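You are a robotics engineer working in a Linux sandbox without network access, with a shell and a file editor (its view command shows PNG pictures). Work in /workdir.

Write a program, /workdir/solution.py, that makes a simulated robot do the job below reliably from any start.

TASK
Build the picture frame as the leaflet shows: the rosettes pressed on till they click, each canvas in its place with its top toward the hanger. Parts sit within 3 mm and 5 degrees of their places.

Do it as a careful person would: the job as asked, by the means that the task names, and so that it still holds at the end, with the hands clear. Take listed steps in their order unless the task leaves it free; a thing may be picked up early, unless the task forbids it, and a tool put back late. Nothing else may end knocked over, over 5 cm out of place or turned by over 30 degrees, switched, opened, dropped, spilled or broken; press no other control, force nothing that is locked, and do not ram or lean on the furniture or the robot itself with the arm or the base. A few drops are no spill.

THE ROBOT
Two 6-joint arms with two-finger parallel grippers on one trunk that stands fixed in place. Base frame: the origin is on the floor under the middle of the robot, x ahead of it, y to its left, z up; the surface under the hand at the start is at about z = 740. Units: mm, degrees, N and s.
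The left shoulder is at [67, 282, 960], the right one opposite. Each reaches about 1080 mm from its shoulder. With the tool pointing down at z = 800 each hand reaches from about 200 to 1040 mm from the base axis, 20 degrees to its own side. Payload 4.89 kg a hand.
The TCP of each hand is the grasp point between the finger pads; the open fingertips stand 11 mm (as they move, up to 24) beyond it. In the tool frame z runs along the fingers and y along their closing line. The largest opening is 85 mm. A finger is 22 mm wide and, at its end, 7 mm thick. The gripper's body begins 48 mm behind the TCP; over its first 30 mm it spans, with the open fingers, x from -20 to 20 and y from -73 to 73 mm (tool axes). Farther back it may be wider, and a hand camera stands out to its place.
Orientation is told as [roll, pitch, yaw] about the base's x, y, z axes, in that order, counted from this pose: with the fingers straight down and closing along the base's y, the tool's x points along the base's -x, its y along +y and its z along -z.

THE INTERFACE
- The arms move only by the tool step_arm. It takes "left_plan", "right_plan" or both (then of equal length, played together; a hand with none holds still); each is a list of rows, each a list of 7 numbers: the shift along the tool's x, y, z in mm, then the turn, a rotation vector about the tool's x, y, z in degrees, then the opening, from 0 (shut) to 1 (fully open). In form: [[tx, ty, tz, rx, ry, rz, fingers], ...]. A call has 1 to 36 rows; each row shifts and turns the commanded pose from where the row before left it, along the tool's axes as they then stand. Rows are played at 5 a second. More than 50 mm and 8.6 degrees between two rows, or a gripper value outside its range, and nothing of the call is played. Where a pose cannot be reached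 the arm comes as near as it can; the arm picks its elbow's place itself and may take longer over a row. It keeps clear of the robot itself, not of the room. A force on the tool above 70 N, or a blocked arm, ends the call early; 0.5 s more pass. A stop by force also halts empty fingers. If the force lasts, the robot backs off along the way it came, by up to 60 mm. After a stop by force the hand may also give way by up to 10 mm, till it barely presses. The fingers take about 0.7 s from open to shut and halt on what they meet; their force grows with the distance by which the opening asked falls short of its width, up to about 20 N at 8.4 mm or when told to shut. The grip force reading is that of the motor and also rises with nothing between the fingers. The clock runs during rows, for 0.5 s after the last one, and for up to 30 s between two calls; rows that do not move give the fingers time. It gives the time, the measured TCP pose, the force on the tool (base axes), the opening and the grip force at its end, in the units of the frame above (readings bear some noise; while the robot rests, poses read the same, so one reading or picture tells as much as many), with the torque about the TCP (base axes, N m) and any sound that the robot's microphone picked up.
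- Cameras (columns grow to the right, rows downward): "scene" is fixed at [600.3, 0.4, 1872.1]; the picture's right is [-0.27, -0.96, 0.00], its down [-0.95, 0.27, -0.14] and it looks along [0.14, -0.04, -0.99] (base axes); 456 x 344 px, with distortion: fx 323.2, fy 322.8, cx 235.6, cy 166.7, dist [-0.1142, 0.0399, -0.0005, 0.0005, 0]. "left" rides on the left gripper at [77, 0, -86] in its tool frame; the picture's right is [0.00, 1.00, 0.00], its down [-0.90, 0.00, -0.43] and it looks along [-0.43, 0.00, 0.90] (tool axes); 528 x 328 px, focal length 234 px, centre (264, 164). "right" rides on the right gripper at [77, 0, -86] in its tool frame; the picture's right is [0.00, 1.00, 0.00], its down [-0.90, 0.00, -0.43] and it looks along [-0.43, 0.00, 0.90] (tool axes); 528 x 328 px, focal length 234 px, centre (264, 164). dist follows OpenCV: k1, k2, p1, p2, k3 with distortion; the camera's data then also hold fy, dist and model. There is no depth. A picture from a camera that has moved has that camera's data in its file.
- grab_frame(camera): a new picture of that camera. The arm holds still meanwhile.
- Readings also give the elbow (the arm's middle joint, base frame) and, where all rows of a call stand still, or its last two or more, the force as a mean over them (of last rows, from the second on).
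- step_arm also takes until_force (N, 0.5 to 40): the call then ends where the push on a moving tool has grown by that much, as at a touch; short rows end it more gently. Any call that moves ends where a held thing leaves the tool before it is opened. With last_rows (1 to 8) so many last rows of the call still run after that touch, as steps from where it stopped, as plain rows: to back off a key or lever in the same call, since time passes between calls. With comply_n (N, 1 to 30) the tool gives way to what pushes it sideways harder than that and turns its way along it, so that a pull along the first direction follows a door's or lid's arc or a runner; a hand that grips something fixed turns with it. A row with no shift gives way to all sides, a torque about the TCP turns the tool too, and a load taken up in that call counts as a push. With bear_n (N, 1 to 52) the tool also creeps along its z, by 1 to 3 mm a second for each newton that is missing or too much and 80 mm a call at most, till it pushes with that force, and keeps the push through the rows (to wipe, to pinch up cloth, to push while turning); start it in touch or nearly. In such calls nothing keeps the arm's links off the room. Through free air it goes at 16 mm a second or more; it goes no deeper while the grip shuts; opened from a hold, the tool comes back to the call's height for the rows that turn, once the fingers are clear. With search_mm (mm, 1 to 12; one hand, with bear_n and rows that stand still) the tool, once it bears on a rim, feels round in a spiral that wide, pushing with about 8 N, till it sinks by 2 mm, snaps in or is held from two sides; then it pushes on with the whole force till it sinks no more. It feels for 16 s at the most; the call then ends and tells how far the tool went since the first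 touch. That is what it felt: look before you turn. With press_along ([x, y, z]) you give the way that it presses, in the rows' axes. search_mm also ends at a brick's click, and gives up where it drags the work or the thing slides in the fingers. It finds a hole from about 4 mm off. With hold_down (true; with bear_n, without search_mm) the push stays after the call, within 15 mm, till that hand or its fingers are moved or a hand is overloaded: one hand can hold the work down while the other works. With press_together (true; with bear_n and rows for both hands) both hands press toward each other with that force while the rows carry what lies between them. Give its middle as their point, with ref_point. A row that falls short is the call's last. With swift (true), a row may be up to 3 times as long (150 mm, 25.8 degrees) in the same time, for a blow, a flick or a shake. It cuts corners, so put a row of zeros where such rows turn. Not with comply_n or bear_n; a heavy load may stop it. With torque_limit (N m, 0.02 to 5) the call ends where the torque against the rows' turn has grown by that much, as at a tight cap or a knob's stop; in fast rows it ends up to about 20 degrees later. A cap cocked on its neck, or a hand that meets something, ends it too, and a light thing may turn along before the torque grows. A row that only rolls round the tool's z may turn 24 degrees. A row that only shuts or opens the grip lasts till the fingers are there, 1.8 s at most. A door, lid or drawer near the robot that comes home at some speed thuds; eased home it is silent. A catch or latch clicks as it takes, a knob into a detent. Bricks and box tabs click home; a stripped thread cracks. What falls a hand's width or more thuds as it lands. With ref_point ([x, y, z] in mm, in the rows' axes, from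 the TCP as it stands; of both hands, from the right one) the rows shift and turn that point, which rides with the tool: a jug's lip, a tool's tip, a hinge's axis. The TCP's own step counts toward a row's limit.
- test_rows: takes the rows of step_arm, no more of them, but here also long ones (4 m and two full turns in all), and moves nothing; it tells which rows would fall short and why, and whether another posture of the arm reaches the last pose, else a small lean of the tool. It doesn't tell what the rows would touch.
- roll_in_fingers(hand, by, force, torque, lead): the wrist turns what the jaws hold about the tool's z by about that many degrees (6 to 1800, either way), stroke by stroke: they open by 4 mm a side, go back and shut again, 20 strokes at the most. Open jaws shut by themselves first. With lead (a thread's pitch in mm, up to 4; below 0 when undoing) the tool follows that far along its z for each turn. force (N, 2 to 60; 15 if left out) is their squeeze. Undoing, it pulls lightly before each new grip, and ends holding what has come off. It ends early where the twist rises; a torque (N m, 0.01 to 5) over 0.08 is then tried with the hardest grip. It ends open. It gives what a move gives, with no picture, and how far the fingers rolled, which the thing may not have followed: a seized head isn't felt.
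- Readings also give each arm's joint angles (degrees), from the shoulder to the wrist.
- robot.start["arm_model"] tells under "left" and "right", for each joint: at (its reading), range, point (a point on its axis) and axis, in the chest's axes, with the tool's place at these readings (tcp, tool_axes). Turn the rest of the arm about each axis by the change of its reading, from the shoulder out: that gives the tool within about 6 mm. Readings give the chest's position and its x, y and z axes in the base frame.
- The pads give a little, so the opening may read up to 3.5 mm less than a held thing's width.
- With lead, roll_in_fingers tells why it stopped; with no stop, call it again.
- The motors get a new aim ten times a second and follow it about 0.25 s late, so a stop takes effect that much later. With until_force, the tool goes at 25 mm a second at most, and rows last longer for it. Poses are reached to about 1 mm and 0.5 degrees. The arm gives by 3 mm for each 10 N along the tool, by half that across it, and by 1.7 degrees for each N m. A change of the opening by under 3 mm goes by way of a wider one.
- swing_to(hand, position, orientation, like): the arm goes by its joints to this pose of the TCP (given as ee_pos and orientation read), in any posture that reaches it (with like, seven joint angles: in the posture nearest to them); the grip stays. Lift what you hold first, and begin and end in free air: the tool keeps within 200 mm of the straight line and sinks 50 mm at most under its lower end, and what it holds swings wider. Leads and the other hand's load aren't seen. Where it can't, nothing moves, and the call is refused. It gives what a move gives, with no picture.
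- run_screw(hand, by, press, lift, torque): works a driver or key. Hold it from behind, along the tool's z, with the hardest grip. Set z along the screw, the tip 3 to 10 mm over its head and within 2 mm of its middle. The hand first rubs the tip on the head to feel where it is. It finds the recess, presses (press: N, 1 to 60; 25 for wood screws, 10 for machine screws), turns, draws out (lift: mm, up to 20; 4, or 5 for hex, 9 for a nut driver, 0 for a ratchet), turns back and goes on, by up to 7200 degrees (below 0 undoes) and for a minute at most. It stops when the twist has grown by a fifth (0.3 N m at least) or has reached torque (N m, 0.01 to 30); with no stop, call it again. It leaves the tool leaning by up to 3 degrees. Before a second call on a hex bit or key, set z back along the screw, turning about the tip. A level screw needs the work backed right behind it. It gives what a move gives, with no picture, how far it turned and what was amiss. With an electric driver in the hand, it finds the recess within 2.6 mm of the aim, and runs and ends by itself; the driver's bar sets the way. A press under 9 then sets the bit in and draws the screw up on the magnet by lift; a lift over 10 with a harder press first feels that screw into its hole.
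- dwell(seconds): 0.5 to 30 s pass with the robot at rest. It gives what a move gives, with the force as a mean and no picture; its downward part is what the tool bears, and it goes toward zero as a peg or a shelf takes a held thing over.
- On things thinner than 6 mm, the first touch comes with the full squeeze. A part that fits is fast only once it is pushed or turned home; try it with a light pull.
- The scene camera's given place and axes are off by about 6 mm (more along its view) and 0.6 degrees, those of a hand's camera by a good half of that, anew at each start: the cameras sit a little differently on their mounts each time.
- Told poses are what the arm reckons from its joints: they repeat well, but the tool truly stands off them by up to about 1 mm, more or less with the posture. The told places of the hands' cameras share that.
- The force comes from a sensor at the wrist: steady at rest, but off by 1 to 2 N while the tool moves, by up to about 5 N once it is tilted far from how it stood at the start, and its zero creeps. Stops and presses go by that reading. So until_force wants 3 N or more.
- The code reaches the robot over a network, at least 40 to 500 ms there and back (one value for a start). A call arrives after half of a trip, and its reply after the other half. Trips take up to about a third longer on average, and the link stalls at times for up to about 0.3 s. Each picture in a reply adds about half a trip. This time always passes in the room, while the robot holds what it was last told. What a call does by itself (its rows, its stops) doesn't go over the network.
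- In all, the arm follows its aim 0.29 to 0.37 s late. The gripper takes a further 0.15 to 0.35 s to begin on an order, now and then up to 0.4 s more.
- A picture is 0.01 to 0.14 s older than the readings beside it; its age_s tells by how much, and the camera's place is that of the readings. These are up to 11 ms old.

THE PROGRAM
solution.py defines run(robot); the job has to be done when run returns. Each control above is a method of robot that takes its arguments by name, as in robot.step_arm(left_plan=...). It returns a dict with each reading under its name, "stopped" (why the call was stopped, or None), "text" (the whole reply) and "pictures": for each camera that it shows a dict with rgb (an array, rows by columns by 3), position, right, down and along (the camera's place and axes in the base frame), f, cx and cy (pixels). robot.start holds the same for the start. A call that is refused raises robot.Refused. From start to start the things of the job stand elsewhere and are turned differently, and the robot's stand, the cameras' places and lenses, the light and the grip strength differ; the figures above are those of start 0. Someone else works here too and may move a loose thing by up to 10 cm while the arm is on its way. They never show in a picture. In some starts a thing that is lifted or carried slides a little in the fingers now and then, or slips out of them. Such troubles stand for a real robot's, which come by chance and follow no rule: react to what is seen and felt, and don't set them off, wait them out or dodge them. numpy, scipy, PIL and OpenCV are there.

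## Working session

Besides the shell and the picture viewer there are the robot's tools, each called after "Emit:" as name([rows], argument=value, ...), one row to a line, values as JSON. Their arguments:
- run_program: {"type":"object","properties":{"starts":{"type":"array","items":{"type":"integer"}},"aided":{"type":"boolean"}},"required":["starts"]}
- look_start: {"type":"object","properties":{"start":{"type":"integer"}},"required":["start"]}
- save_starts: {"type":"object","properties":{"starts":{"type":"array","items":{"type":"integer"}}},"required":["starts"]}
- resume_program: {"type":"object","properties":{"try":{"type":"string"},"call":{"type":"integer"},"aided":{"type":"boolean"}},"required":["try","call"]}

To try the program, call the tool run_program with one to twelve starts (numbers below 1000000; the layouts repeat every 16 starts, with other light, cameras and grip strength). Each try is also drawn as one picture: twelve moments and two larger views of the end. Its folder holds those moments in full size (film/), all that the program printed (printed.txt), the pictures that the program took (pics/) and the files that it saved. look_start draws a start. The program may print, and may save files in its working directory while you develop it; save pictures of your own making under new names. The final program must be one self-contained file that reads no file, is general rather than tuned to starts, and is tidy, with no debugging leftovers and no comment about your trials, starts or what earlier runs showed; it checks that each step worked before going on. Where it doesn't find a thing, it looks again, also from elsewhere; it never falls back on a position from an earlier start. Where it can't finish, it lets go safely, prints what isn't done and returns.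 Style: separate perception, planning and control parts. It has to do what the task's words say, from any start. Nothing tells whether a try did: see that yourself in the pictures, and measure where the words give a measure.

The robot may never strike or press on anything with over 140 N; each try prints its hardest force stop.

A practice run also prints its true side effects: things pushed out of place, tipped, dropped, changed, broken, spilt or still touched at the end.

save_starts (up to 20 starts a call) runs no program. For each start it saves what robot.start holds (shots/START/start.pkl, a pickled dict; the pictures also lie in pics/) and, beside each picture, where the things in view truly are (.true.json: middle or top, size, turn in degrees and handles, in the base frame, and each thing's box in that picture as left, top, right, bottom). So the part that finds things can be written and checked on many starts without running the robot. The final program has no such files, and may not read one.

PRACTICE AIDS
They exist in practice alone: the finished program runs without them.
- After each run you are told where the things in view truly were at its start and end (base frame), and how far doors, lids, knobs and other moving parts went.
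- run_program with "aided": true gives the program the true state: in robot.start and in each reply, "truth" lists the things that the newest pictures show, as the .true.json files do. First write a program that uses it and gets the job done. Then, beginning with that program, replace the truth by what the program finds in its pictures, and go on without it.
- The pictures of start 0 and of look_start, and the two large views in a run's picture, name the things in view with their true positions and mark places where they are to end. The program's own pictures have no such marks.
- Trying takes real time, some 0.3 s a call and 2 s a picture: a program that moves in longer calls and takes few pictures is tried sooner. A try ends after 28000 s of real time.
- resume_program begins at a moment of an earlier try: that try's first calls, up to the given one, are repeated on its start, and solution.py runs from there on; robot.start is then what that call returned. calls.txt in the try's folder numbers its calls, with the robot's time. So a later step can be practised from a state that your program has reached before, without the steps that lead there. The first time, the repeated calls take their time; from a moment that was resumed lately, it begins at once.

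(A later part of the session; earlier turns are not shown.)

```bash
cd /workdir && cat src/a_*.py src/b_*.py
```

```text
"""Builds the gallery picture frame of the leaflet with two arms and their hand cameras.

Sections: geometry, the kit, perception, planning, control, the job.
Units are mm, degrees and N. A pose is a 4 x 4 matrix in the base frame unless named otherwise.
"""
import itertools
from collections import Counter
from dataclasses import dataclass, field, replace
from functools import cache, cached_property, lru_cache

import cv2
import numpy as np
from scipy.optimize import least_squares, linear_sum_assignment
from scipy.spatial.transform import Rotation
from scipy.special import ndtr

# ======================================================================================
# Geometry
# ======================================================================================

UP = np.array([0.0, 0.0, 1.0])
TOOL_DOWN = np.diag([-1.0, 1.0, -1.0])


def turn(axis, degrees):
    """Rotation about the axis 'x', 'y' or 'z'."""
    c, s = np.cos(np.radians(degrees)), np.sin(np.radians(degrees))
    i, j = {"x": (1, 2), "y": (2, 0), "z": (0, 1)}[axis]
    rotation = np.eye(3)
    rotation[i, i], rotation[i, j], rotation[j, i], rotation[j, j] = c, -s, s, c
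    return rotation


def pose(position=(0, 0, 0), rotation=None):
    result = np.eye(4)
    result[:3, 3] = position
    if rotation is not None:
        result[:3, :3] = rotation
    return result


def level(x, y, z, yaw=0.0):
    """Pose of something that lies level."""
    return pose((x, y, z), turn("z", yaw))


def raised(place, height):
    return pose((0, 0, height)) @ place


def inverse(place):
    return pose(-place[:3, :3].T @ place[:3, 3], place[:3, :3].T)


def apply(place, points):
    return np.asarray(points, float) @ place[:3, :3].T + place[:3, 3]


def twist(vector):
    """Pose from a shift and a rotation vector."""
    return pose(vector[:3], cv2.Rodrigues(np.radians(np.asarray(vector[3:6], float)))[0])


def twists(vectors):
    """The same for many vectors."""
    result = np.tile(np.eye(4), (len(vectors), 1, 1))
    result[:, :3, 3], result[:, :3, :3] = vectors[:, :3], Rotation.from_rotvec(vectors[:, 3:], degrees=True).as_matrix()
    return result


def untwist(place):
    return np.r_[place[:3, 3], Rotation.from_matrix(place[:3, :3]).as_rotvec(degrees=True)]


def yaw_of(place):
    return np.degrees(np.arctan2(place[1, 0], place[0, 0]))


def tilt_of(place):
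    return np.degrees(np.arccos(np.clip(place[2, 2], -1, 1)))


def wrap(angle, period=360.0):
    return (angle + period / 2) % period - period / 2


def distance(first, second):
    """Level distance between two poses."""
    return float(np.hypot(*(first[:2, 3] - second[:2, 3])))


def angle_between(first, second):
    return float(np.linalg.norm(untwist(inverse(first) @ second)[3:]))


def circle(radius, count):
    angle = np.arange(count) * 2 * np.pi / count
    return radius * np.c_[np.cos(angle), np.sin(angle), np.zeros(count)]


def corners_of(boxes):
    return np.array([corner for low, high in boxes for corner in itertools.product(*zip(low, high))])


def within(points, boxes, margin=0.0):
    """For each point, whether it lies in one of the boxes."""
    return ((points[:, None] > boxes[:, 0] - margin) & (points[:, None] < boxes[:, 1] + margin)).all(2).any(1)


def first_hits(origins, ways, boxes, margin=0.0):
    """For each ray, after how many times its way it meets the first of the boxes; infinite if never."""
    ways = np.where(abs(ways) < 1e-9, 1e-9, ways)[:, None]
    first = (boxes[:, 0] - margin - origins[..., None, :]) / ways
    second = (boxes[:, 1] + margin - origins[..., None, :]) / ways
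    enter, leave = np.minimum(first, second).max(2), np.maximum(first, second).min(2)
    return np.where(leave > np.maximum(enter, 0), enter, np.inf).min(1)


def rays_blocked(eye, points, boxes, margin):
    """For each point, whether one of the boxes lies between it and the eye, or holds it."""
    return first_hits(points, eye - points, boxes, margin) < 1


class Shape:
    """A rigid body as boxes (for occlusion and clearance), as points along its edges and as patches of colour."""

    def __init__(self, spacing=2.5):
        self.spacing = spacing
        self.samples = []
        self.solids = []
        self.patches = []       # from above: (colour, x, y, half length, half width or None if round)
        self.picture = None     # on its top, with pixels of 2.5 mm

    def edge(self, start, end, normal, other_normal, crease=True, warm_side=0):
        """An edge between two faces. A crease also shows when both of them face the camera.

        warm_side is 1 if, seen from outside, the colour to its left is the warmer, -1 if the colder, else 0.
        """
        start, end = np.array(start, float), np.array(end, float)
        length = np.linalg.norm(end - start)
        count = max(1, round(length / self.spacing))
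        for share in (np.arange(count) + 0.5) / count:
            self.samples.append(np.r_[start + share * (end - start), (end - start) / length,
                                      normal, other_normal, crease, warm_side])

    def marking(self, points, facing=UP, warm_side=0):
        """A line on a level face."""
        for start, end in zip(points[:-1], points[1:]):
            self.edge(start, end, facing, facing, warm_side=warm_side)

    def hole(self, x, z, facing, radius=3.6):
        """The rim of a hole for a peg."""
        self.marking(circle(radius, 16)[np.arange(17) % 16] + (x, 0, z), facing)

    def prism(self, profile, near, far, crease=True):
        """An anticlockwise (x, z) profile drawn out along y."""
        profile = np.array(profile, float)
        run = np.roll(profile, -1, 0) - profile
        normals = np.c_[run[:, 1], np.zeros(len(run)), -run[:, 0]] / np.hypot(*run.T)[:, None]
        for (x, z), (dx, dz), normal, before in zip(profile, run, normals, np.roll(normals, 1, 0)):
            self.edge((x, near, z), (x, far, z), before, normal, crease)
            self.edge((x, near, z), (x + dx, near, z + dz), normal, (0, -1, 0), crease)
            self.edge((x, far, z), (x + dx, far, z + dz), normal, (0, 1, 0), crease)

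    def block(self, low, high, crease=True):
        profile = [(low[0], low[2]), (high[0], low[2]), (high[0], high[2]), (low[0], high[2])]
        self.prism(profile, low[1], high[1], crease)
        self.solids.append((low, high))

    def lathe(self, centre, profile, facets, lobes=0.0, creases=()):
        """A (radius, z) profile swept round an upright axis, with eight lobes of that relative height."""
        angle = np.arange(facets) * 2 * np.pi / facets
        swell = 1 + lobes * (1 - np.cos(8 * angle)) / 2
        rings = np.array([np.c_[centre[0] + r * swell * np.cos(angle), centre[1] + r * swell * np.sin(angle),
                                np.full(facets, z)] for r, z in profile])
        sides = np.cross(np.roll(rings, -1, 1)[:-1] - rings[:-1], rings[1:] - rings[:-1])
        sides /= np.linalg.norm(sides, axis=2, keepdims=True)
        faces = np.concatenate([np.tile(-UP, (1, facets, 1)), sides, np.tile(UP, (1, facets, 1))])
        for j, i in itertools.product(range(len(profile)), range(facets)):
            self.edge(rings[j, i], rings[j, (i + 1) % facets], faces[j, i], faces[j + 1, i], j in creases)
            if j + 1 < len(profile):
                self.edge(rings[j, i], rings[j + 1, i], faces[j + 1, i - 1], faces[j + 1, i], False)

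    def moved(self, place):
        """The same body in another frame, all in its main colour."""
        shape, table = Shape(), np.array(self.samples)
        directions = [table[:, first:first + 3] @ place[:3, :3].T for first in (3, 6, 9)]
        shape.samples = np.hstack([apply(place, table[:, :3]), *directions, table[:, 12:]])
        shape.solids = np.sort(apply(place, self.boxes), axis=1)
        shape.patches = [(self.patches[0][0], 0, 0, 500, 500)]
        return shape

    @cached_property
    def edges(self):
        """Points, tangents, the normals of the two faces, the crease flags and the warm sides."""
        table = np.array(self.samples)
        return table[:, 0:3], table[:, 3:6], table[:, 6:9], table[:, 9:12], table[:, 12] > 0, table[:, 13]

    @cached_property
    def boxes(self):
        return np.array(self.solids, float)

    @cached_property
    def corners(self):
        return corners_of([(self.boxes[:, 0].min(0), self.boxes[:, 1].max(0))])


# ======================================================================================
# The kit: its parts and where the leaflet puts them
# ======================================================================================
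# A part's own frame lies in the middle of its underside, x along its length. The y axis of
# the board points to the hanger, and that of a canvas to the top of its picture.

TABLE_Z = 740.0
BOARD_TOP, PAD_TOP, PEG_TOP = 7.55, 10.3, 29.0
PEG_X, PEG_Y = 127.55, 67.7
CELL_X, CELL_Y = 79.7, 29.85
RAIL_HALF_WIDTH, RAIL_HEIGHT = 11.55, 13.7
DIVIDER_HALF_WIDTH, DIVIDER_HEIGHT, NOTCH_HALF_WIDTH = 4.0, 12.65, 4.55
CANVAS_HEIGHT, CANVAS_RELEASE = 17.4, 3.2
HANGER = (0.0, 97.0, 4.0)
PEGS = list(itertools.product((-PEG_X, PEG_X), (-PEG_Y, PEG_Y)))
CELLS = list(itertools.product((-CELL_X, 0.0, CELL_X), (-CELL_Y, CELL_Y)))

GREEN, WOOD, PAD, BROWN = (135, 170, 130), (187, 171, 109), (53, 56, 44), (105, 72, 39)
GOLD, WHITE, HOLE = (155, 124, 28), (194, 196, 164), (35, 22, 12)

#MOTIFS#


def motif_picture(name):
    """The picture on a canvas as an array whose rows run along its y axis."""
    palette, *rows = MOTIFS[name].split()
    colours = np.frombuffer(bytes.fromhex(palette), np.uint8).reshape(-1, 3)
    digits = np.array([int(digit, 16) for digit in "".join(rows)])
    return colours[digits.reshape(20, 28)[::-1]].astype(np.float32)


@dataclass(eq=False)
class Kind:
    """What is known about one sort of part."""
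    name: str
    shape: Shape
    size: tuple             # length, width, height
    symmetry: float = 180   # the smallest turn that leaves it the same
    grips: tuple = ()       # where to hold it: (shift along x, yaw of the tool, width between the pads)
    tip_height: float = 4.5  # of the fingertips over its underside
    landmarks: tuple = ()   # points that fix it lengthwise; the hand's camera must see one of them
    motif: str = None
    entry_height: float = RAIL_HEIGHT  # over its seat, from where it may touch pegs or walls
    release_height: float = 0.0  # over its seat, where the fingers have no room to take it all the way
    mounted: tuple = ()     # (shape, pose) of what has been fitted to it
    righted: "Kind" = None  # if this is a part on its side or back: what it is after one turn toward upright
    stance: np.ndarray = field(default_factory=pose)    # the frame of the upright part in this one

    @property
    def upright(self):
        return self.righted.upright if self.righted else self


def make_board():
    shape = Shape(3.0)
    shape.block((-139.12, -79.3, 0), (139.12, 79.3, BOARD_TOP))
    for x, y in CELLS:
        shape.block((x - 35, y - 25, BOARD_TOP), (x + 35, y + 25, PAD_TOP), crease=False)
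    for x, y in PEGS:
        shape.lathe((x, y), [(3, BOARD_TOP), (3, PEG_TOP - 2), (1.8, PEG_TOP)], 12)
        shape.solids.append(((x - 2.1, y - 2.1, BOARD_TOP), (x + 2.1, y + 2.1, PEG_TOP)))
    shape.patches = [(WOOD, 0, 0, 139.12, 79.3)] + [(PAD, x, y, 35, 25) for x, y in CELLS]
    return Kind("board", shape, (278.3, 158.6, BOARD_TOP))


def make_rail(name, hole, lap_below, shifts):
    end, body = hole + 12.0, hole - 12.55
    w, h, lap = RAIL_HALF_WIDTH, RAIL_HEIGHT, 6.5 if lap_below else 7.4
    shape = Shape()
    if lap_below:
        right = [(end, 0), (end, lap), (body, lap), (body, h)]
    else:
        right = [(body, 0), (body, lap), (end, lap), (end, h)]
    shape.prism(right + [(-x, z) for x, z in reversed(right)], -w, w)
    shape.solids = [((-body, -w, 0), (body, w, h)),
                    ((-end, -w, 0 if lap_below else lap), (end, w, lap if lap_below else h))]
    face = lap if lap_below else h
    shape.patches = [(BROWN, 0, 0, end, w)]
    for side in (-1, 1):
        shape.hole(side * hole, face, UP)
        shape.hole(side * hole, 0 if lap_below else lap, -UP)
        for border in (-1, 1):
            y = side * 8.03 + border * 0.88
            shape.marking([(-body, y, h + 0.3), (body, y, h + 0.3)], warm_side=-border)
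        shape.patches += [(GOLD, 0, side * 8, body, 1.0), (HOLE, side * hole, 0, 3.5, None)]
    grips = tuple((x, yaw, 2 * w) for x in shifts for yaw in (0, 180))
    return Kind(name, shape, (2 * end, 2 * w, h), grips=grips, landmarks=((-hole, 0, face), (hole, 0, face)),
                entry_height=PEG_TOP - BOARD_TOP - (0 if lap_below else lap))


def make_divider(name, end, notches, open_above, shifts):
    w, h, n = DIVIDER_HALF_WIDTH, DIVIDER_HEIGHT, NOTCH_HALF_WIDTH
    rim = h if open_above else 0
    floor = 5.8 if open_above else h - 5.8
    cut = [point for x in notches for point in ((x - n, rim), (x - n, floor), (x + n, floor), (x + n, rim))]
    shape = Shape(2.0)
    if open_above:
        shape.prism([(-end, 0), (end, 0), (end, h)] + cut[::-1] + [(-end, h)], -w, w)
    else:
        shape.prism([(-end, 0)] + cut + [(end, 0), (end, h), (-end, h)], -w, w)
    stops = [-end] + [x + side * n for x in notches for side in (-1, 1)] + [end]
    shape.solids = [((a, -w, 0), (b, w, h)) for a, b in zip(stops[::2], stops[1::2])]
    shape.solids.append(((-end, -w, 0 if open_above else floor), (end, w, floor if open_above else h)))
    marks = [-end, end] + (list(notches) if open_above else [])
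    shape.patches = [(WHITE, 0, 0, end, w + 1)]
    grips = tuple((x, yaw, 2 * w) for x in shifts for yaw in (0, 180))
    return Kind(name, shape, (2 * end, 2 * w, h), grips=grips, landmarks=tuple((x, 0, h) for x in marks))


def make_rosette():
    shape = Shape()
    shape.lathe((0, 0), [(10.5, 0), (10.5, 8.6), (8.3, 11.0)], 32, lobes=0.098, creases=(1,))
    shape.hole(0, 0, -UP, 2.9)
    shape.solids = [((-10, -4, 0), (10, 4, 8.5)), ((-4, -10, 0), (4, 10, 8.5)),
                    ((-7.2, -7.2, 0), (7.2, 7.2, 8.5)), ((-3, -3, 0), (3, 3, 13.4))]
    shape.patches = [(GOLD, 0, 0, 12, None)]
    return Kind("rosette", shape, (22.8, 22.8, 8.6), symmetry=45,
                grips=tuple((0, yaw, 22.3) for yaw in range(0, 360, 45)), tip_height=2.2,
                entry_height=PEG_TOP - BOARD_TOP - RAIL_HEIGHT)


def make_canvas(motif):
    shape = Shape(2.0)
    shape.block((-35, -25, 0), (35, 25, CANVAS_HEIGHT))
    shape.patches, shape.picture = [(WHITE, 0, 0, 36, 26)], motif_picture(motif)
    grips = tuple((0, yaw, 70.0 if yaw % 180 else 50.0) for yaw in range(0, 360, 90))
    return Kind(motif + " canvas", shape, (70, 50, CANVAS_HEIGHT), symmetry=360, grips=grips, tip_height=9.0,
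                motif=motif, release_height=CANVAS_RELEASE)


def make_overturned(righted, name, rotation):
    """A part that has fallen on another face, as a kind of its own."""
    kind = righted.upright
    points = kind.shape.edges[0] @ rotation.T
    low, high = points.min(0), points.max(0)
    stance = pose((*-(low + high)[:2] / 2, -low[2]), rotation)
    shape, width = kind.shape.moved(stance), high[1] - low[1]
    if kind is ROSETTE:
        shape.solids, width = [apply(stance, (0, 0, 5.5)) + np.outer((-1, 1), (3.5, 8, 3.5))], kind.grips[0][2]
    grips = tuple((x, yaw, width) for x, yaw, _ in kind.grips if yaw % 180 == 0)
    return Kind(f"{kind.name} on its {name}", shape, tuple(high - low), symmetry=360, grips=grips, tip_height=1.5,
                righted=righted, stance=stance)


@cache
def stances_of(kind):
    """The ways in which a part of that kind can come to lie, upright first."""
    if kind.motif:
        return (kind,)
    axis, back = ("y", 156) if kind is ROSETTE else ("x", 180)
    side = make_overturned(kind, "side", turn(axis, 90))
    return kind, side, make_overturned(side, "back", turn(axis, back))


BOARD = make_board()
LONG_RAIL = make_rail("long rail", PEG_X, True, (0, -25, 25, -40, 40, -50, 50, -60, 60, -75, 75, -95, 95))
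SHORT_RAIL = make_rail("short rail", PEG_Y, False, (0, -20, 20, -40, 40))
ROSETTE = make_rosette()
LONG_DIVIDER = make_divider("long divider", 114.85, (-CELL_X / 2, CELL_X / 2), True, (0, -20, 20, -65, 65, -95, 95))
SHORT_DIVIDER = make_divider("short divider", 54.9, (0,), False, (0, -21, 21, -28, 28, -40, 40))
CANVASES = {motif: make_canvas(motif) for motif in MOTIFS}


@dataclass(eq=False)
class Slot:
    """A place on the board, in the board's frame, and the kind of part that belongs there."""
    kind: Kind
    seat: np.ndarray
    label: str


def canvas_slots(motifs, y):
    return [Slot(CANVASES[motif], level(x, y, PAD_TOP), motif + " canvas")
            for motif, x in zip(motifs, (-CELL_X, 0, CELL_X))]


SIDES, ENDS = {-1: "left", 1: "right"}, {-1: "bottom", 1: "top"}
STEPS = [
    [Slot(LONG_RAIL, level(0, s * PEG_Y, BOARD_TOP), f"{ENDS[s]} rail") for s in ENDS],
    [Slot(SHORT_RAIL, level(s * PEG_X, 0, BOARD_TOP, 90), f"{SIDES[s]} rail") for s in SIDES],
    [Slot(ROSETTE, level(s * PEG_X, e * PEG_Y, BOARD_TOP + RAIL_HEIGHT), f"{ENDS[e]} {SIDES[s]} rosette")
     for s in SIDES for e in ENDS],
    [Slot(LONG_DIVIDER, level(0, 0, BOARD_TOP), "long divider")],
    [Slot(SHORT_DIVIDER, level(s * CELL_X / 2, 0, BOARD_TOP, 90), f"{SIDES[s]} short divider") for s in SIDES],
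    canvas_slots(("hill", "palm", "sunflower"), CELL_Y) + canvas_slots(("harbour", "cat", "poppy"), -CELL_Y),
]
SLOTS = [slot for step in STEPS for slot in step]
SPINE = next(slot for slot in SLOTS if slot.kind is LONG_DIVIDER)


@dataclass(eq=False)
class Part:
    """One loose thing, where it was last seen."""
    kind: Kind
    place: np.ndarray
    score: float = 1.0
    doubtful: bool = True   # whether it may have fallen over, until it has been looked at closely

    @property
    def is_stray(self):
        """Whether it does not simply lie upright on the table."""
        return self.kind.righted is not None or self.place[2, 3] > TABLE_Z + 1 or tilt_of(self.place) > 1


# --------------------------------------------------------------------------------------
# The hand
# --------------------------------------------------------------------------------------

MAX_OPENING = 85.0
FINGER_HALF_WIDTH, FINGER_THICKNESS = 11.0, 7.0
CAMERA_MOUNT = pose((76.8, 0, -85.75), turn("y", -25.486) @ turn("z", 90))


def finger_length(gap):
    """How far the fingertips stand beyond the TCP."""
    return float(np.interp(gap, [0, 26, 42, 56, 71, 85], [24.1, 24.0, 22.5, 20.1, 16.4, 11.4]))


def hand_boxes(gap):
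    """The gripper's body and fingers in the tool frame."""
    tip, inner = finger_length(gap), gap / 2
    finger = [((-FINGER_HALF_WIDTH, inner, tip - 40), (FINGER_HALF_WIDTH, inner + FINGER_THICKNESS, tip)),
              ((-8, inner, tip - 40), (8, inner + 13, tip - 15)),
              ((-14, inner, tip - 58), (14, inner + 28, tip - 38)),
              ((-20, inner, -90), (20, inner + 40, tip - 53))]
    mirrored = [((low[0], -high[1], low[2]), (high[0], -low[1], high[2])) for low, high in finger]
    return np.array([((-20, -45, -130), (20, 45, -59))] + finger + mirrored, float)
```

```bash
cd /workdir && sed -n 1,400p src/c_*.py
```

```text
# ======================================================================================
# Perception
# ======================================================================================

GAMMA = 2.2
EDGE_TOLERANCE = 0.6    # by how many mm an edge may lie off and still count
WARMTH = np.array([1, 1, -1], np.float32)


@dataclass
class Camera:
    """What has been learnt about one hand camera."""
    mount: np.ndarray               # its pose in the tool frame
    table_colour: np.ndarray = None


def sample(image, pixels, interpolation=cv2.INTER_LINEAR):
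    return cv2.remap(image, np.asarray(pixels, np.float32), None, interpolation, borderMode=cv2.BORDER_REPLICATE)


def recent_property(method):
    """A property that is remembered for the last few objects only, to spare memory."""
    return property(lru_cache(maxsize=4)(method))


class View:
    """A picture of a hand camera with the state of that hand."""
    DIRECTIONS = 12

    def __init__(self, picture, camera, tool_position, gap):
        axes = Rotation.from_matrix(np.c_[picture["right"], picture["down"], picture["along"]]).as_matrix()
        self.tool = pose(tool_position, axes @ CAMERA_MOUNT[:3, :3].T)
        self.camera, self.gap = camera, gap
        self.rgb = picture["rgb"]
        self.focal = picture["f"]
        self.centre = np.array([picture["cx"], picture["cy"]]) - 0.5
        self.size = np.array(self.rgb.shape[1::-1])

    @property
    def eye(self):
        return self.tool @ self.camera.mount

    @recent_property
    def smooth(self):
        return cv2.GaussianBlur(self.rgb.astype(np.float32), (0, 0), 0.7)

    @cached_property
    def exposure(self):
        return np.clip(np.percentile(self.smooth[..., 1], 80) / 170, 0.5, 1.2)

    @recent_property
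    def light_gradients(self):
        """Gradients of the linear light, across and down. In these, blur does not shift an edge."""
        light = cv2.GaussianBlur((self.rgb.astype(np.float32) / 255) ** GAMMA, (0, 0), 0.7)
        return cv2.Scharr(light, -1, 1, 0) / 32, cv2.Scharr(light, -1, 0, 1) / 32

    @recent_property
    def gain(self):
        """Turns a step of linear light into one of grey levels, alike for dim and bright pictures."""
        grey = np.maximum(cv2.GaussianBlur(self.smooth, (0, 0), 2.0), 40) / 255
        return (255 / GAMMA / grey ** (GAMMA - 1) / self.exposure).astype(np.float32)

    @recent_property
    def edge_maps(self):
        """For each direction of an edge's normal, how much every pixel looks like such an edge.

        The value is negative where the colours grow colder in that direction.
        """
        across, down = (cv2.Scharr(self.smooth, -1, *order) / (32 * self.exposure) for order in ((1, 0), (0, 1)))
        xx, xy, yy = (across * across).sum(2), (across * down).sum(2), (down * down).sum(2)
        warmer_across, warmer_down = across @ WARMTH, down @ WARMTH
        maps = np.empty((self.DIRECTIONS, *xx.shape), np.float16)
        for index, angle in enumerate(np.arange(self.DIRECTIONS) * np.pi / self.DIRECTIONS):
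            c, s = np.float32(np.cos(angle)), np.float32(np.sin(angle))
            normal = np.sqrt(np.maximum(xx * c * c + 2 * xy * c * s + yy * s * s, 0))
            along = np.sqrt(np.maximum(xx + yy - normal ** 2, 0))
            strength = np.maximum(normal - along, 0)
            maps[index] = np.copysign(strength / (strength + 10), warmer_across * c + warmer_down * s)
        return maps

    def project(self, points, eye=None):
        local = apply(inverse(self.eye if eye is None else eye), points)
        return local[..., :2] / np.maximum(local[..., 2:], 1) * self.focal + self.centre

    def sees(self, points, occluders=(), border=5):
        """Which points lie in the picture, hidden neither by the hand nor by a (shape, pose) given."""
        pixels = self.project(points)
        seen = ((pixels > border) & (pixels < self.size - 1 - border)).all(1)
        screens = [(hand_boxes(self.gap + 2.2), self.tool, 1.5)] + [(s.boxes, place, 0.8) for s, place in occluders]
        for boxes, place, margin in screens:
            back, left = inverse(place), np.flatnonzero(seen)
            seen[left] = ~rays_blocked(apply(back, self.eye[:3, 3]), apply(back, points[left]), boxes, margin)
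        return seen

    def free_pixels(self):
        """A mask of the picture without its rim and without the hand."""
        free = np.zeros(self.size[::-1], np.uint8)
        free[2:-2, 2:-2] = 1
        for low, high in hand_boxes(self.gap):
            corners = apply(self.tool, corners_of([(low - 2, high + 2)]))
            corners = corners[apply(inverse(self.eye), corners)[:, 2] > 5]
            cv2.fillConvexPoly(free, cv2.convexHull(self.project(corners).astype(np.int32)), 0)
        return free

    def visible_edges(self, shape, place, occluders):
        """Points and tangents (base frame) and warm sides of the edges of a body that show in this picture."""
        points, tangents, normals, other_normals, creases, warm_sides = shape.edges
        eye = apply(inverse(place), self.eye[:3, 3])
        front, other_front = ((n * (eye - points)).sum(1) > 0 for n in (normals, other_normals))
        index = np.flatnonzero((front != other_front) | (front & creases))
        index = index[~rays_blocked(eye, points[index], shape.boxes, -0.15)]
        index = index[self.sees(apply(place, points[index]), occluders)]
        return apply(place, points[index]), tangents[index] @ place[:3, :3].T, warm_sides[index]


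class Outline:
    """The edges that a group of bodies should show in one view, and where the picture has them."""

    def __init__(self, view, bodies, occluders=()):
        self.view = view
        found = [view.visible_edges(shape, place, [*occluders, *bodies[:i], *bodies[i + 1:]])
                 for i, (shape, place) in enumerate(bodies)]
        self.points, tangents, self.warm_sides = (np.concatenate(column) for column in zip(*found))
        self.pixels = view.project(self.points)
        along = view.project(self.points + 0.3 * tangents) - self.pixels
        self.along = along / (np.linalg.norm(along, axis=1, keepdims=True) + 1e-9)
        self.normals = self.along[:, ::-1] * (1, -1)
        self.scale = view.focal / apply(inverse(view.eye), self.points)[:, 2]

    def flow(self, frame):
        """How the points move in the picture for each of the six small motions in that frame."""
        steps = [frame @ twist(0.05 * unit) @ inverse(frame) for unit in np.eye(6)]
        return np.stack([(self.view.project(apply(step, self.points)) - self.pixels) / 0.05 for step in steps], 2)

    def jacobian(self, frame):
        return np.einsum("ki,kij->kj", self.normals, self.flow(frame))

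    def edgeness(self, index, shifts):
        """How much the picture looks like their edge at some of the points, after each of many shifts (px)."""
        pixels = self.pixels[index, :, None].astype(np.float32) + shifts
        u, v = (np.clip(np.rint(pixels[:, i]).astype(np.int32), 0, self.view.size[i] - 1) for i in (0, 1))
        angle = np.arctan2(self.normals[index, 1], self.normals[index, 0])
        half_turns, direction = np.divmod(np.rint(angle / np.pi * View.DIRECTIONS).astype(int), View.DIRECTIONS)
        found = self.view.edge_maps[direction[:, None], v, u].astype(np.float32)
        wrong_way = found * (self.warm_sides[index] * (-1.0) ** half_turns).astype(np.float32)[:, None] < 0
        return np.where(wrong_way, 0, abs(found))

    def measure(self, reach):
        """Offset (px) along the normal to the best edge within reach, and its strength."""
        offsets = np.arange(-reach - 1, reach + 1.01, 0.25)
        line = self.pixels[:, None] + offsets[:, None] * self.normals[:, None]
        slope = sum(sample(gradient, line + k * self.along[:, None], cv2.INTER_CUBIC) * weight[:, None, None]
                    for k in (-1, 0, 1) for gradient, weight in zip(self.view.light_gradients, self.normals.T)) / 3
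        size = np.linalg.norm(slope * sample(self.view.gain, self.pixels[:, None]), axis=2)
        peaks = np.zeros_like(size)
        peaks[:, 2:-2] = size[:, 2:-2] * ((size[:, 2:-2] >= size[:, 1:-3]) & (size[:, 2:-2] > size[:, 3:-1]))
        peaks[slope @ WARMTH * self.warm_sides[:, None] < 0] = 0
        rows = np.arange(len(size))
        best = (peaks * np.exp(-0.5 * (offsets / reach) ** 2)).argmax(1)
        strength = peaks[rows, best]
        best = np.clip(best, 2, len(offsets) - 3)
        before, peak, after = (size[rows, best + k] for k in (-2, 0, 2))
        fraction = np.clip((before - after) / (2 * (before - 2 * peak + after) - 1e-9), -0.5, 0.5)
        return offsets[best] + 0.5 * fraction, strength


@dataclass
class Fit:
    """A rigid correction of where some bodies were thought to be."""
    motion: np.ndarray
    support: float              # share of their edges that the pictures confirm, in the worst direction
    spread: np.ndarray = None   # standard errors in the frame of the fit


def shifted(bodies, motion):
    return [(shape, motion @ place) for shape, place in bodies]


def edge_weights(residuals, strength, noise):
    return np.clip((strength - 2) / 12, 0, 1) / (1 + (residuals / (2 * noise)) ** 2) / noise ** 2 / 3


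def search_motion(outlines, frame, ranges):
    """The motion within the ranges that lays the outlines best on the edges of their pictures."""
    free = np.flatnonzero(ranges)
    flows = [outline.flow(frame)[..., free] for outline in outlines]
    across = [np.einsum("ki,kij->kj", o.normals, flow) ** 2 for o, flow in zip(outlines, flows)]
    total = np.vstack(across).sum(0) + 1e-9
    speed = np.sqrt((np.vstack(across) ** 2).sum(0) / total)
    counts = np.maximum(np.asarray(ranges)[free] * speed / 1.3, 1)
    counts *= min(1.0, (12000 / np.prod(2 * counts + 1)) ** (1 / len(free)))
    axes = [np.linspace(-1, 1, 2 * max(1, round(count)) + 1) for count in counts]
    shares = np.array(list(itertools.product(*axes)), np.float32)
    grid = shares * np.asarray(ranges, np.float32)[free]
    score = -0.02 * len(free) * (shares ** 2).mean(1)
    stride = max(1, sum(len(o.points) for o in outlines) // 300)
    for outline, flow, squares in zip(outlines, flows, across):
        index = np.arange(0, len(flow), stride)
        for batch in np.array_split(index, len(index) // 30 + 1):
            found = outline.edgeness(batch, flow[batch].astype(np.float32) @ grid.T)
            score += stride * (squares[batch] / total).sum(1).astype(np.float32) @ found
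    best = np.zeros(6)
    best[free] = grid[score.argmax()]
    return best


def fit_bodies(views, bodies, frame, ranges, spreads, occluders=()):
    """Moves a rigid group of (shape, pose) onto the pictures' edges.

    ranges says how far to search, and spreads how far it is likely to be off, for the three shifts
    and the three turns in the given frame.
    """
    def trace(vector):
        motion = frame @ twist(vector) @ inverse(frame)
        outlines = [Outline(view, shifted(bodies, motion), occluders) for view in views]
        return motion, [outline for outline in outlines if len(outline.points) > 5]

    vector = np.zeros(6)
    motion, outlines = trace(vector)
    if outlines and np.any(ranges):
        vector = search_motion(outlines, frame, ranges)
    stiffness = np.diag(1 / np.square(spreads))
    for reach in (3.5, 2.5, 1.5, 1.5):
        motion, outlines = trace(vector)
        if not outlines:
            return Fit(np.eye(4), 0.0, np.asarray(spreads, float))
        jacobian = np.vstack([outline.jacobian(motion @ frame) for outline in outlines])
        offsets, strength = np.hstack([outline.measure(reach) for outline in outlines])
        step = np.zeros(6)
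        for _ in range(4):
            weights = edge_weights(offsets - jacobian @ step, strength, max(0.3, reach / 5))
            hessian = jacobian.T @ (jacobian * weights[:, None]) + stiffness
            step = np.linalg.solve(hessian, jacobian.T @ (weights * offsets) - stiffness @ vector)
        vector = untwist(twist(vector) @ twist(step))
    tolerance = np.maximum(0.9, EDGE_TOLERANCE * np.concatenate([outline.scale for outline in outlines]))
    confirmed = (abs(offsets - jacobian @ step) < tolerance) & (strength > 3.5)
    squares = jacobian[:, np.asarray(spreads) >= 1.5] ** 2
    support = min([confirmed.mean(), *(confirmed @ squares / (squares.sum(0) + 1e-9))])
    return Fit(frame @ twist(vector) @ inverse(frame), support, np.sqrt(np.diag(np.linalg.inv(hessian))))


def fit_lying(views, part, occluders=(), shift=6.0, swing=6.0):
    """Refines a loose part in the plane that it lies in. Returns its pose and the support for it."""
    swing = min(swing, np.degrees(1.5 * shift / (part.kind.size[0] / 2)))
    if part.kind is ROSETTE:
        swing = ROSETTE.symmetry / 2
    fit = fit_bodies(views, [(part.kind.shape, part.place)], part.place, (shift, shift, 0, 0, 0, swing),
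                     (10, 10, 0.6, 0.02, 0.02, 30), occluders)
    moved = inverse(part.place) @ fit.motion @ part.place
    return part.place @ level(*moved[:2, 3], 0, yaw_of(moved)), fit.support


def sighting_slope(kind, held, width):
    """How aslant the hand's camera sees the best landmark of a held bar; infinite if it sees none well."""
    if not kind.landmarks:
        return 0.0
    points = apply(held, kind.landmarks)
    local, nudged = (apply(inverse(CAMERA_MOUNT), p) for p in (points, points + held[:3, 0]))
    rays, nudged_rays = local[:, :2] / local[:, 2:], nudged[:, :2] / nudged[:, 2:]
    seen = ((abs(rays) < (1.0, 0.62)).all(1) & (np.linalg.norm(nudged_rays - rays, axis=1) > 1 / 215)
            & ~rays_blocked(CAMERA_MOUNT[:3, 3], points, hand_boxes(width), 1))
    sights = apply(inverse(held), CAMERA_MOUNT[:3, 3]) - kind.landmarks
    return np.where(seen, abs(sights[:, 0] / sights[:, 2]), np.inf).min()


def fit_held(view, kind, held, doubt, occluders=()):
    """Refines the pose of a part in the tool frame. It can only have slid and swung between the pads.

    With a doubt of zero it is taken to have kept its depth and pitch, which one picture shows least well.
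    """
    place = view.tool @ held
    closing = view.tool[:3, 1]
    along = np.cross(closing, place[:3, 2])
    along /= np.linalg.norm(along)
    pinch = apply(view.tool, (0, 0, finger_length(view.gap) - 4))
    frame = pose(pinch, np.c_[along, closing, np.cross(along, closing)])
    slide = max(doubt, 1) * np.isfinite(sighting_slope(kind, held, view.gap))
    pitch = 0 if kind is ROSETTE else doubt * min(6.0, np.degrees(8 / kind.size[0]))
    ranges = (2.5 * slide, 0, 2.5 * doubt, 0, pitch, 0)
    spreads = (2 * slide + 0.02, 0.7, 0.12 + 1.5 * doubt, 0.3, 0.12 + pitch / 2, 5 if kind is ROSETTE else 0.7)
    fit = fit_bodies([view], [(kind.shape, place)], frame, ranges, spreads, occluders)
    return inverse(view.tool) @ fit.motion @ place, fit.support


def track_held(view, kind, held, keen, occluders=()):
    """The pose of a part in the fingers and its support. If not keen, only a plain slide is believed."""
    firm, firm_support = fit_held(view, kind, held, 0, occluders)
    if firm_support > 0.7 and (kind is ROSETTE or not keen):
        return firm, firm_support
    fits = []
    for doubt in (1, 2, 4):
        loose, support = fit_held(view, kind, held, doubt, occluders)
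        fits.append((loose, support - 0.03 * (doubt - 1)))
        if support > 0.75:
            break
    loose, support = max(fits, key=lambda fit: fit[1])
    slide = abs(apply(inverse(firm) @ loose, kind.shape.corners) - kind.shape.corners).max()
    if support > max(firm_support + 0.15, 0.5) or keen and slide > 2.5 and support > max(firm_support - 0.05, 0.5):
        return loose, support
    return firm, firm_support


def fit_frame(views, bodies, occluders=(), shift=4.0):
    """Refines the pose of the board, the first of the bodies, together with those that are on it."""
    board = bodies[0][1]
    frame = pose(np.r_[np.mean([view.tool[:2, 3] for view in views], 0), TABLE_Z])
    flat = level(*board[:2, 3], TABLE_Z, yaw_of(board))
    fit = fit_bodies(views, shifted(bodies, flat @ inverse(board)), frame, (shift, shift, 1.2, 0, 0, shift / 3),
                     (4, 4, 0.3, 0.03, 0.03, 2), occluders)
    return fit.motion @ flat, fit.support


def fit_fitted(views, kind, place, occluders, play=2.0):
    """Refines a part that lies flat in its slot, within so many mm of a pose."""
    swing = ROSETTE.symmetry / 2 if kind is ROSETTE else np.degrees(1.5 * play / kind.size[0])
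    ranges = np.array((play, play, 0, 0, 0, swing)) * (play > 1)
    fit = fit_bodies(views, [(kind.shape, place)], place, ranges, (play, play, 0.02, 0.01, 0.01, swing), occluders)
    return fit.motion @ place, fit.support


def calibrate(views, board):
    """Finds how a camera sits on its hand from its views of the board. Returns the board's pose or None."""
    camera = views[0].camera
    sightings = []
    for view in views:
        frame = pose(board[:3, 3], view.eye[:3, :3])
        seen = board
        for ranges in ((12, 12, 12, 0, 0, 0), (3, 3, 3, 0, 0, 2)):
            fit = fit_bodies([view], [(BOARD.shape, seen)], frame, ranges, (20, 20, 20, 1, 1, 3))
            seen = fit.motion @ seen
        if fit.support > 0.45:
            sightings.append((view, seen))
    if len(sightings) < 4:
        return None
    relative = [inverse(view.eye) @ seen for view, seen in sightings]

    def misfit(vector):
        mount, place = CAMERA_MOUNT @ twist(vector[:6]), board @ twist(vector[6:])
        errors = [untwist(inverse(place) @ view.tool @ mount @ seen) / (0.2, 0.2, 0.3, 0.12, 0.12, 0.05)
                  for (view, _), seen in zip(sightings, relative)]
        upright = [(place[2, 3] - TABLE_Z) / 0.5, *np.degrees(place[:2, 2]) / 0.05]
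        return np.r_[np.ravel(errors), upright, vector[:6] / (4, 4, 4, 0.5, 0.5, 0.5)]

    solution = least_squares(misfit, np.zeros(12), loss="soft_l1")
    if np.sqrt(np.mean(np.minimum(solution.fun ** 2, 100))) > 2.5:
        return None
    camera.mount = CAMERA_MOUNT @ twist(solution.x[:6])
    place = board @ twist(solution.x[6:])
    return level(*place[:3, 3], yaw_of(place))


# --------------------------------------------------------------------------------------
# Finding things by their colours
# --------------------------------------------------------------------------------------

def tints(colours, table_colour):
    """Brightness, redness and blueness against the table: alike in any light and camera."""
    ratio = np.log((np.asarray(colours, np.float32) + 12) / (np.asarray(table_colour, np.float32) + 12))
    mix = np.array([[0.2, 1.5, 0], [0.3, -1.5, -0.7], [0.1, 0, 0.7]], np.float32)
    return ratio @ mix


def paint(colours, shape, x, y):
    """Paints in the colours that a shape shows from above at points of its own frame."""
    for colour, centre_x, centre_y, half_x, half_y in shape.patches:
        dx, dy = abs(x - centre_x), abs(y - centre_y)
        colours[np.hypot(dx, dy) <= half_x if half_y is None else (dx <= half_x) & (dy <= half_y)] = colour
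    if shape.picture is not None:
        inside = (abs(x) < 34.9) & (abs(y) < 24.9)
        colours[inside] = sample(shape.picture, np.dstack([x + 33.75, y + 23.75]) / 2.5)[inside]


def look_from_above(kind, x, y):
    """The colours that a part on the table shows at a grid of points of its own frame."""
    colours = np.full((*x.shape, 3), GREEN, np.float32)
    for shape, place in ((kind.shape, pose()), *kind.mounted):
        local = apply(inverse(place), np.dstack([x, y, np.zeros_like(x)]))
        paint(colours, shape, local[..., 0], local[..., 1])
    return colours


def likeness(first, second):
    first, second = (a.reshape(-1, 3) - a.reshape(-1, 3).mean(0) for a in (first, second))
    return float((first * second).sum() / (np.linalg.norm(first) * np.linalg.norm(second) + 1e-9))


def motif_match(view, kind, place, occluders=()):
    """How well a canvas' face shows its picture, and the same for what tells its top from its bottom."""
    x, y = np.meshgrid(np.arange(-31.25, 32, 2.5), np.arange(-21.25, 22, 2.5))
    points = apply(place, np.dstack([x, y, np.full_like(x, CANVAS_HEIGHT)]))
    visible = view.sees(points.reshape(-1, 3), occluders, border=1).reshape(x.shape)
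    paired = visible & visible[::-1, ::-1]
    if paired.mean() < 0.3:
        return 0.0, 0.0
    blurred = cv2.GaussianBlur(view.smooth, (0, 0), 1.0)
    seen = tints(sample(blurred, view.project(points)), view.camera.table_colour)
    known = tints(look_from_above(kind, x, y), GREEN)
    even = known + known[::-1, ::-1]
    calm = 1 / (1 + sum(slope ** 2 for slope in np.gradient(even, axis=(0, 1))).sum(2, keepdims=True) / 0.1)
    lopsided = [(calm * (picture - picture[::-1, ::-1]))[paired] for picture in (seen, known)]
```

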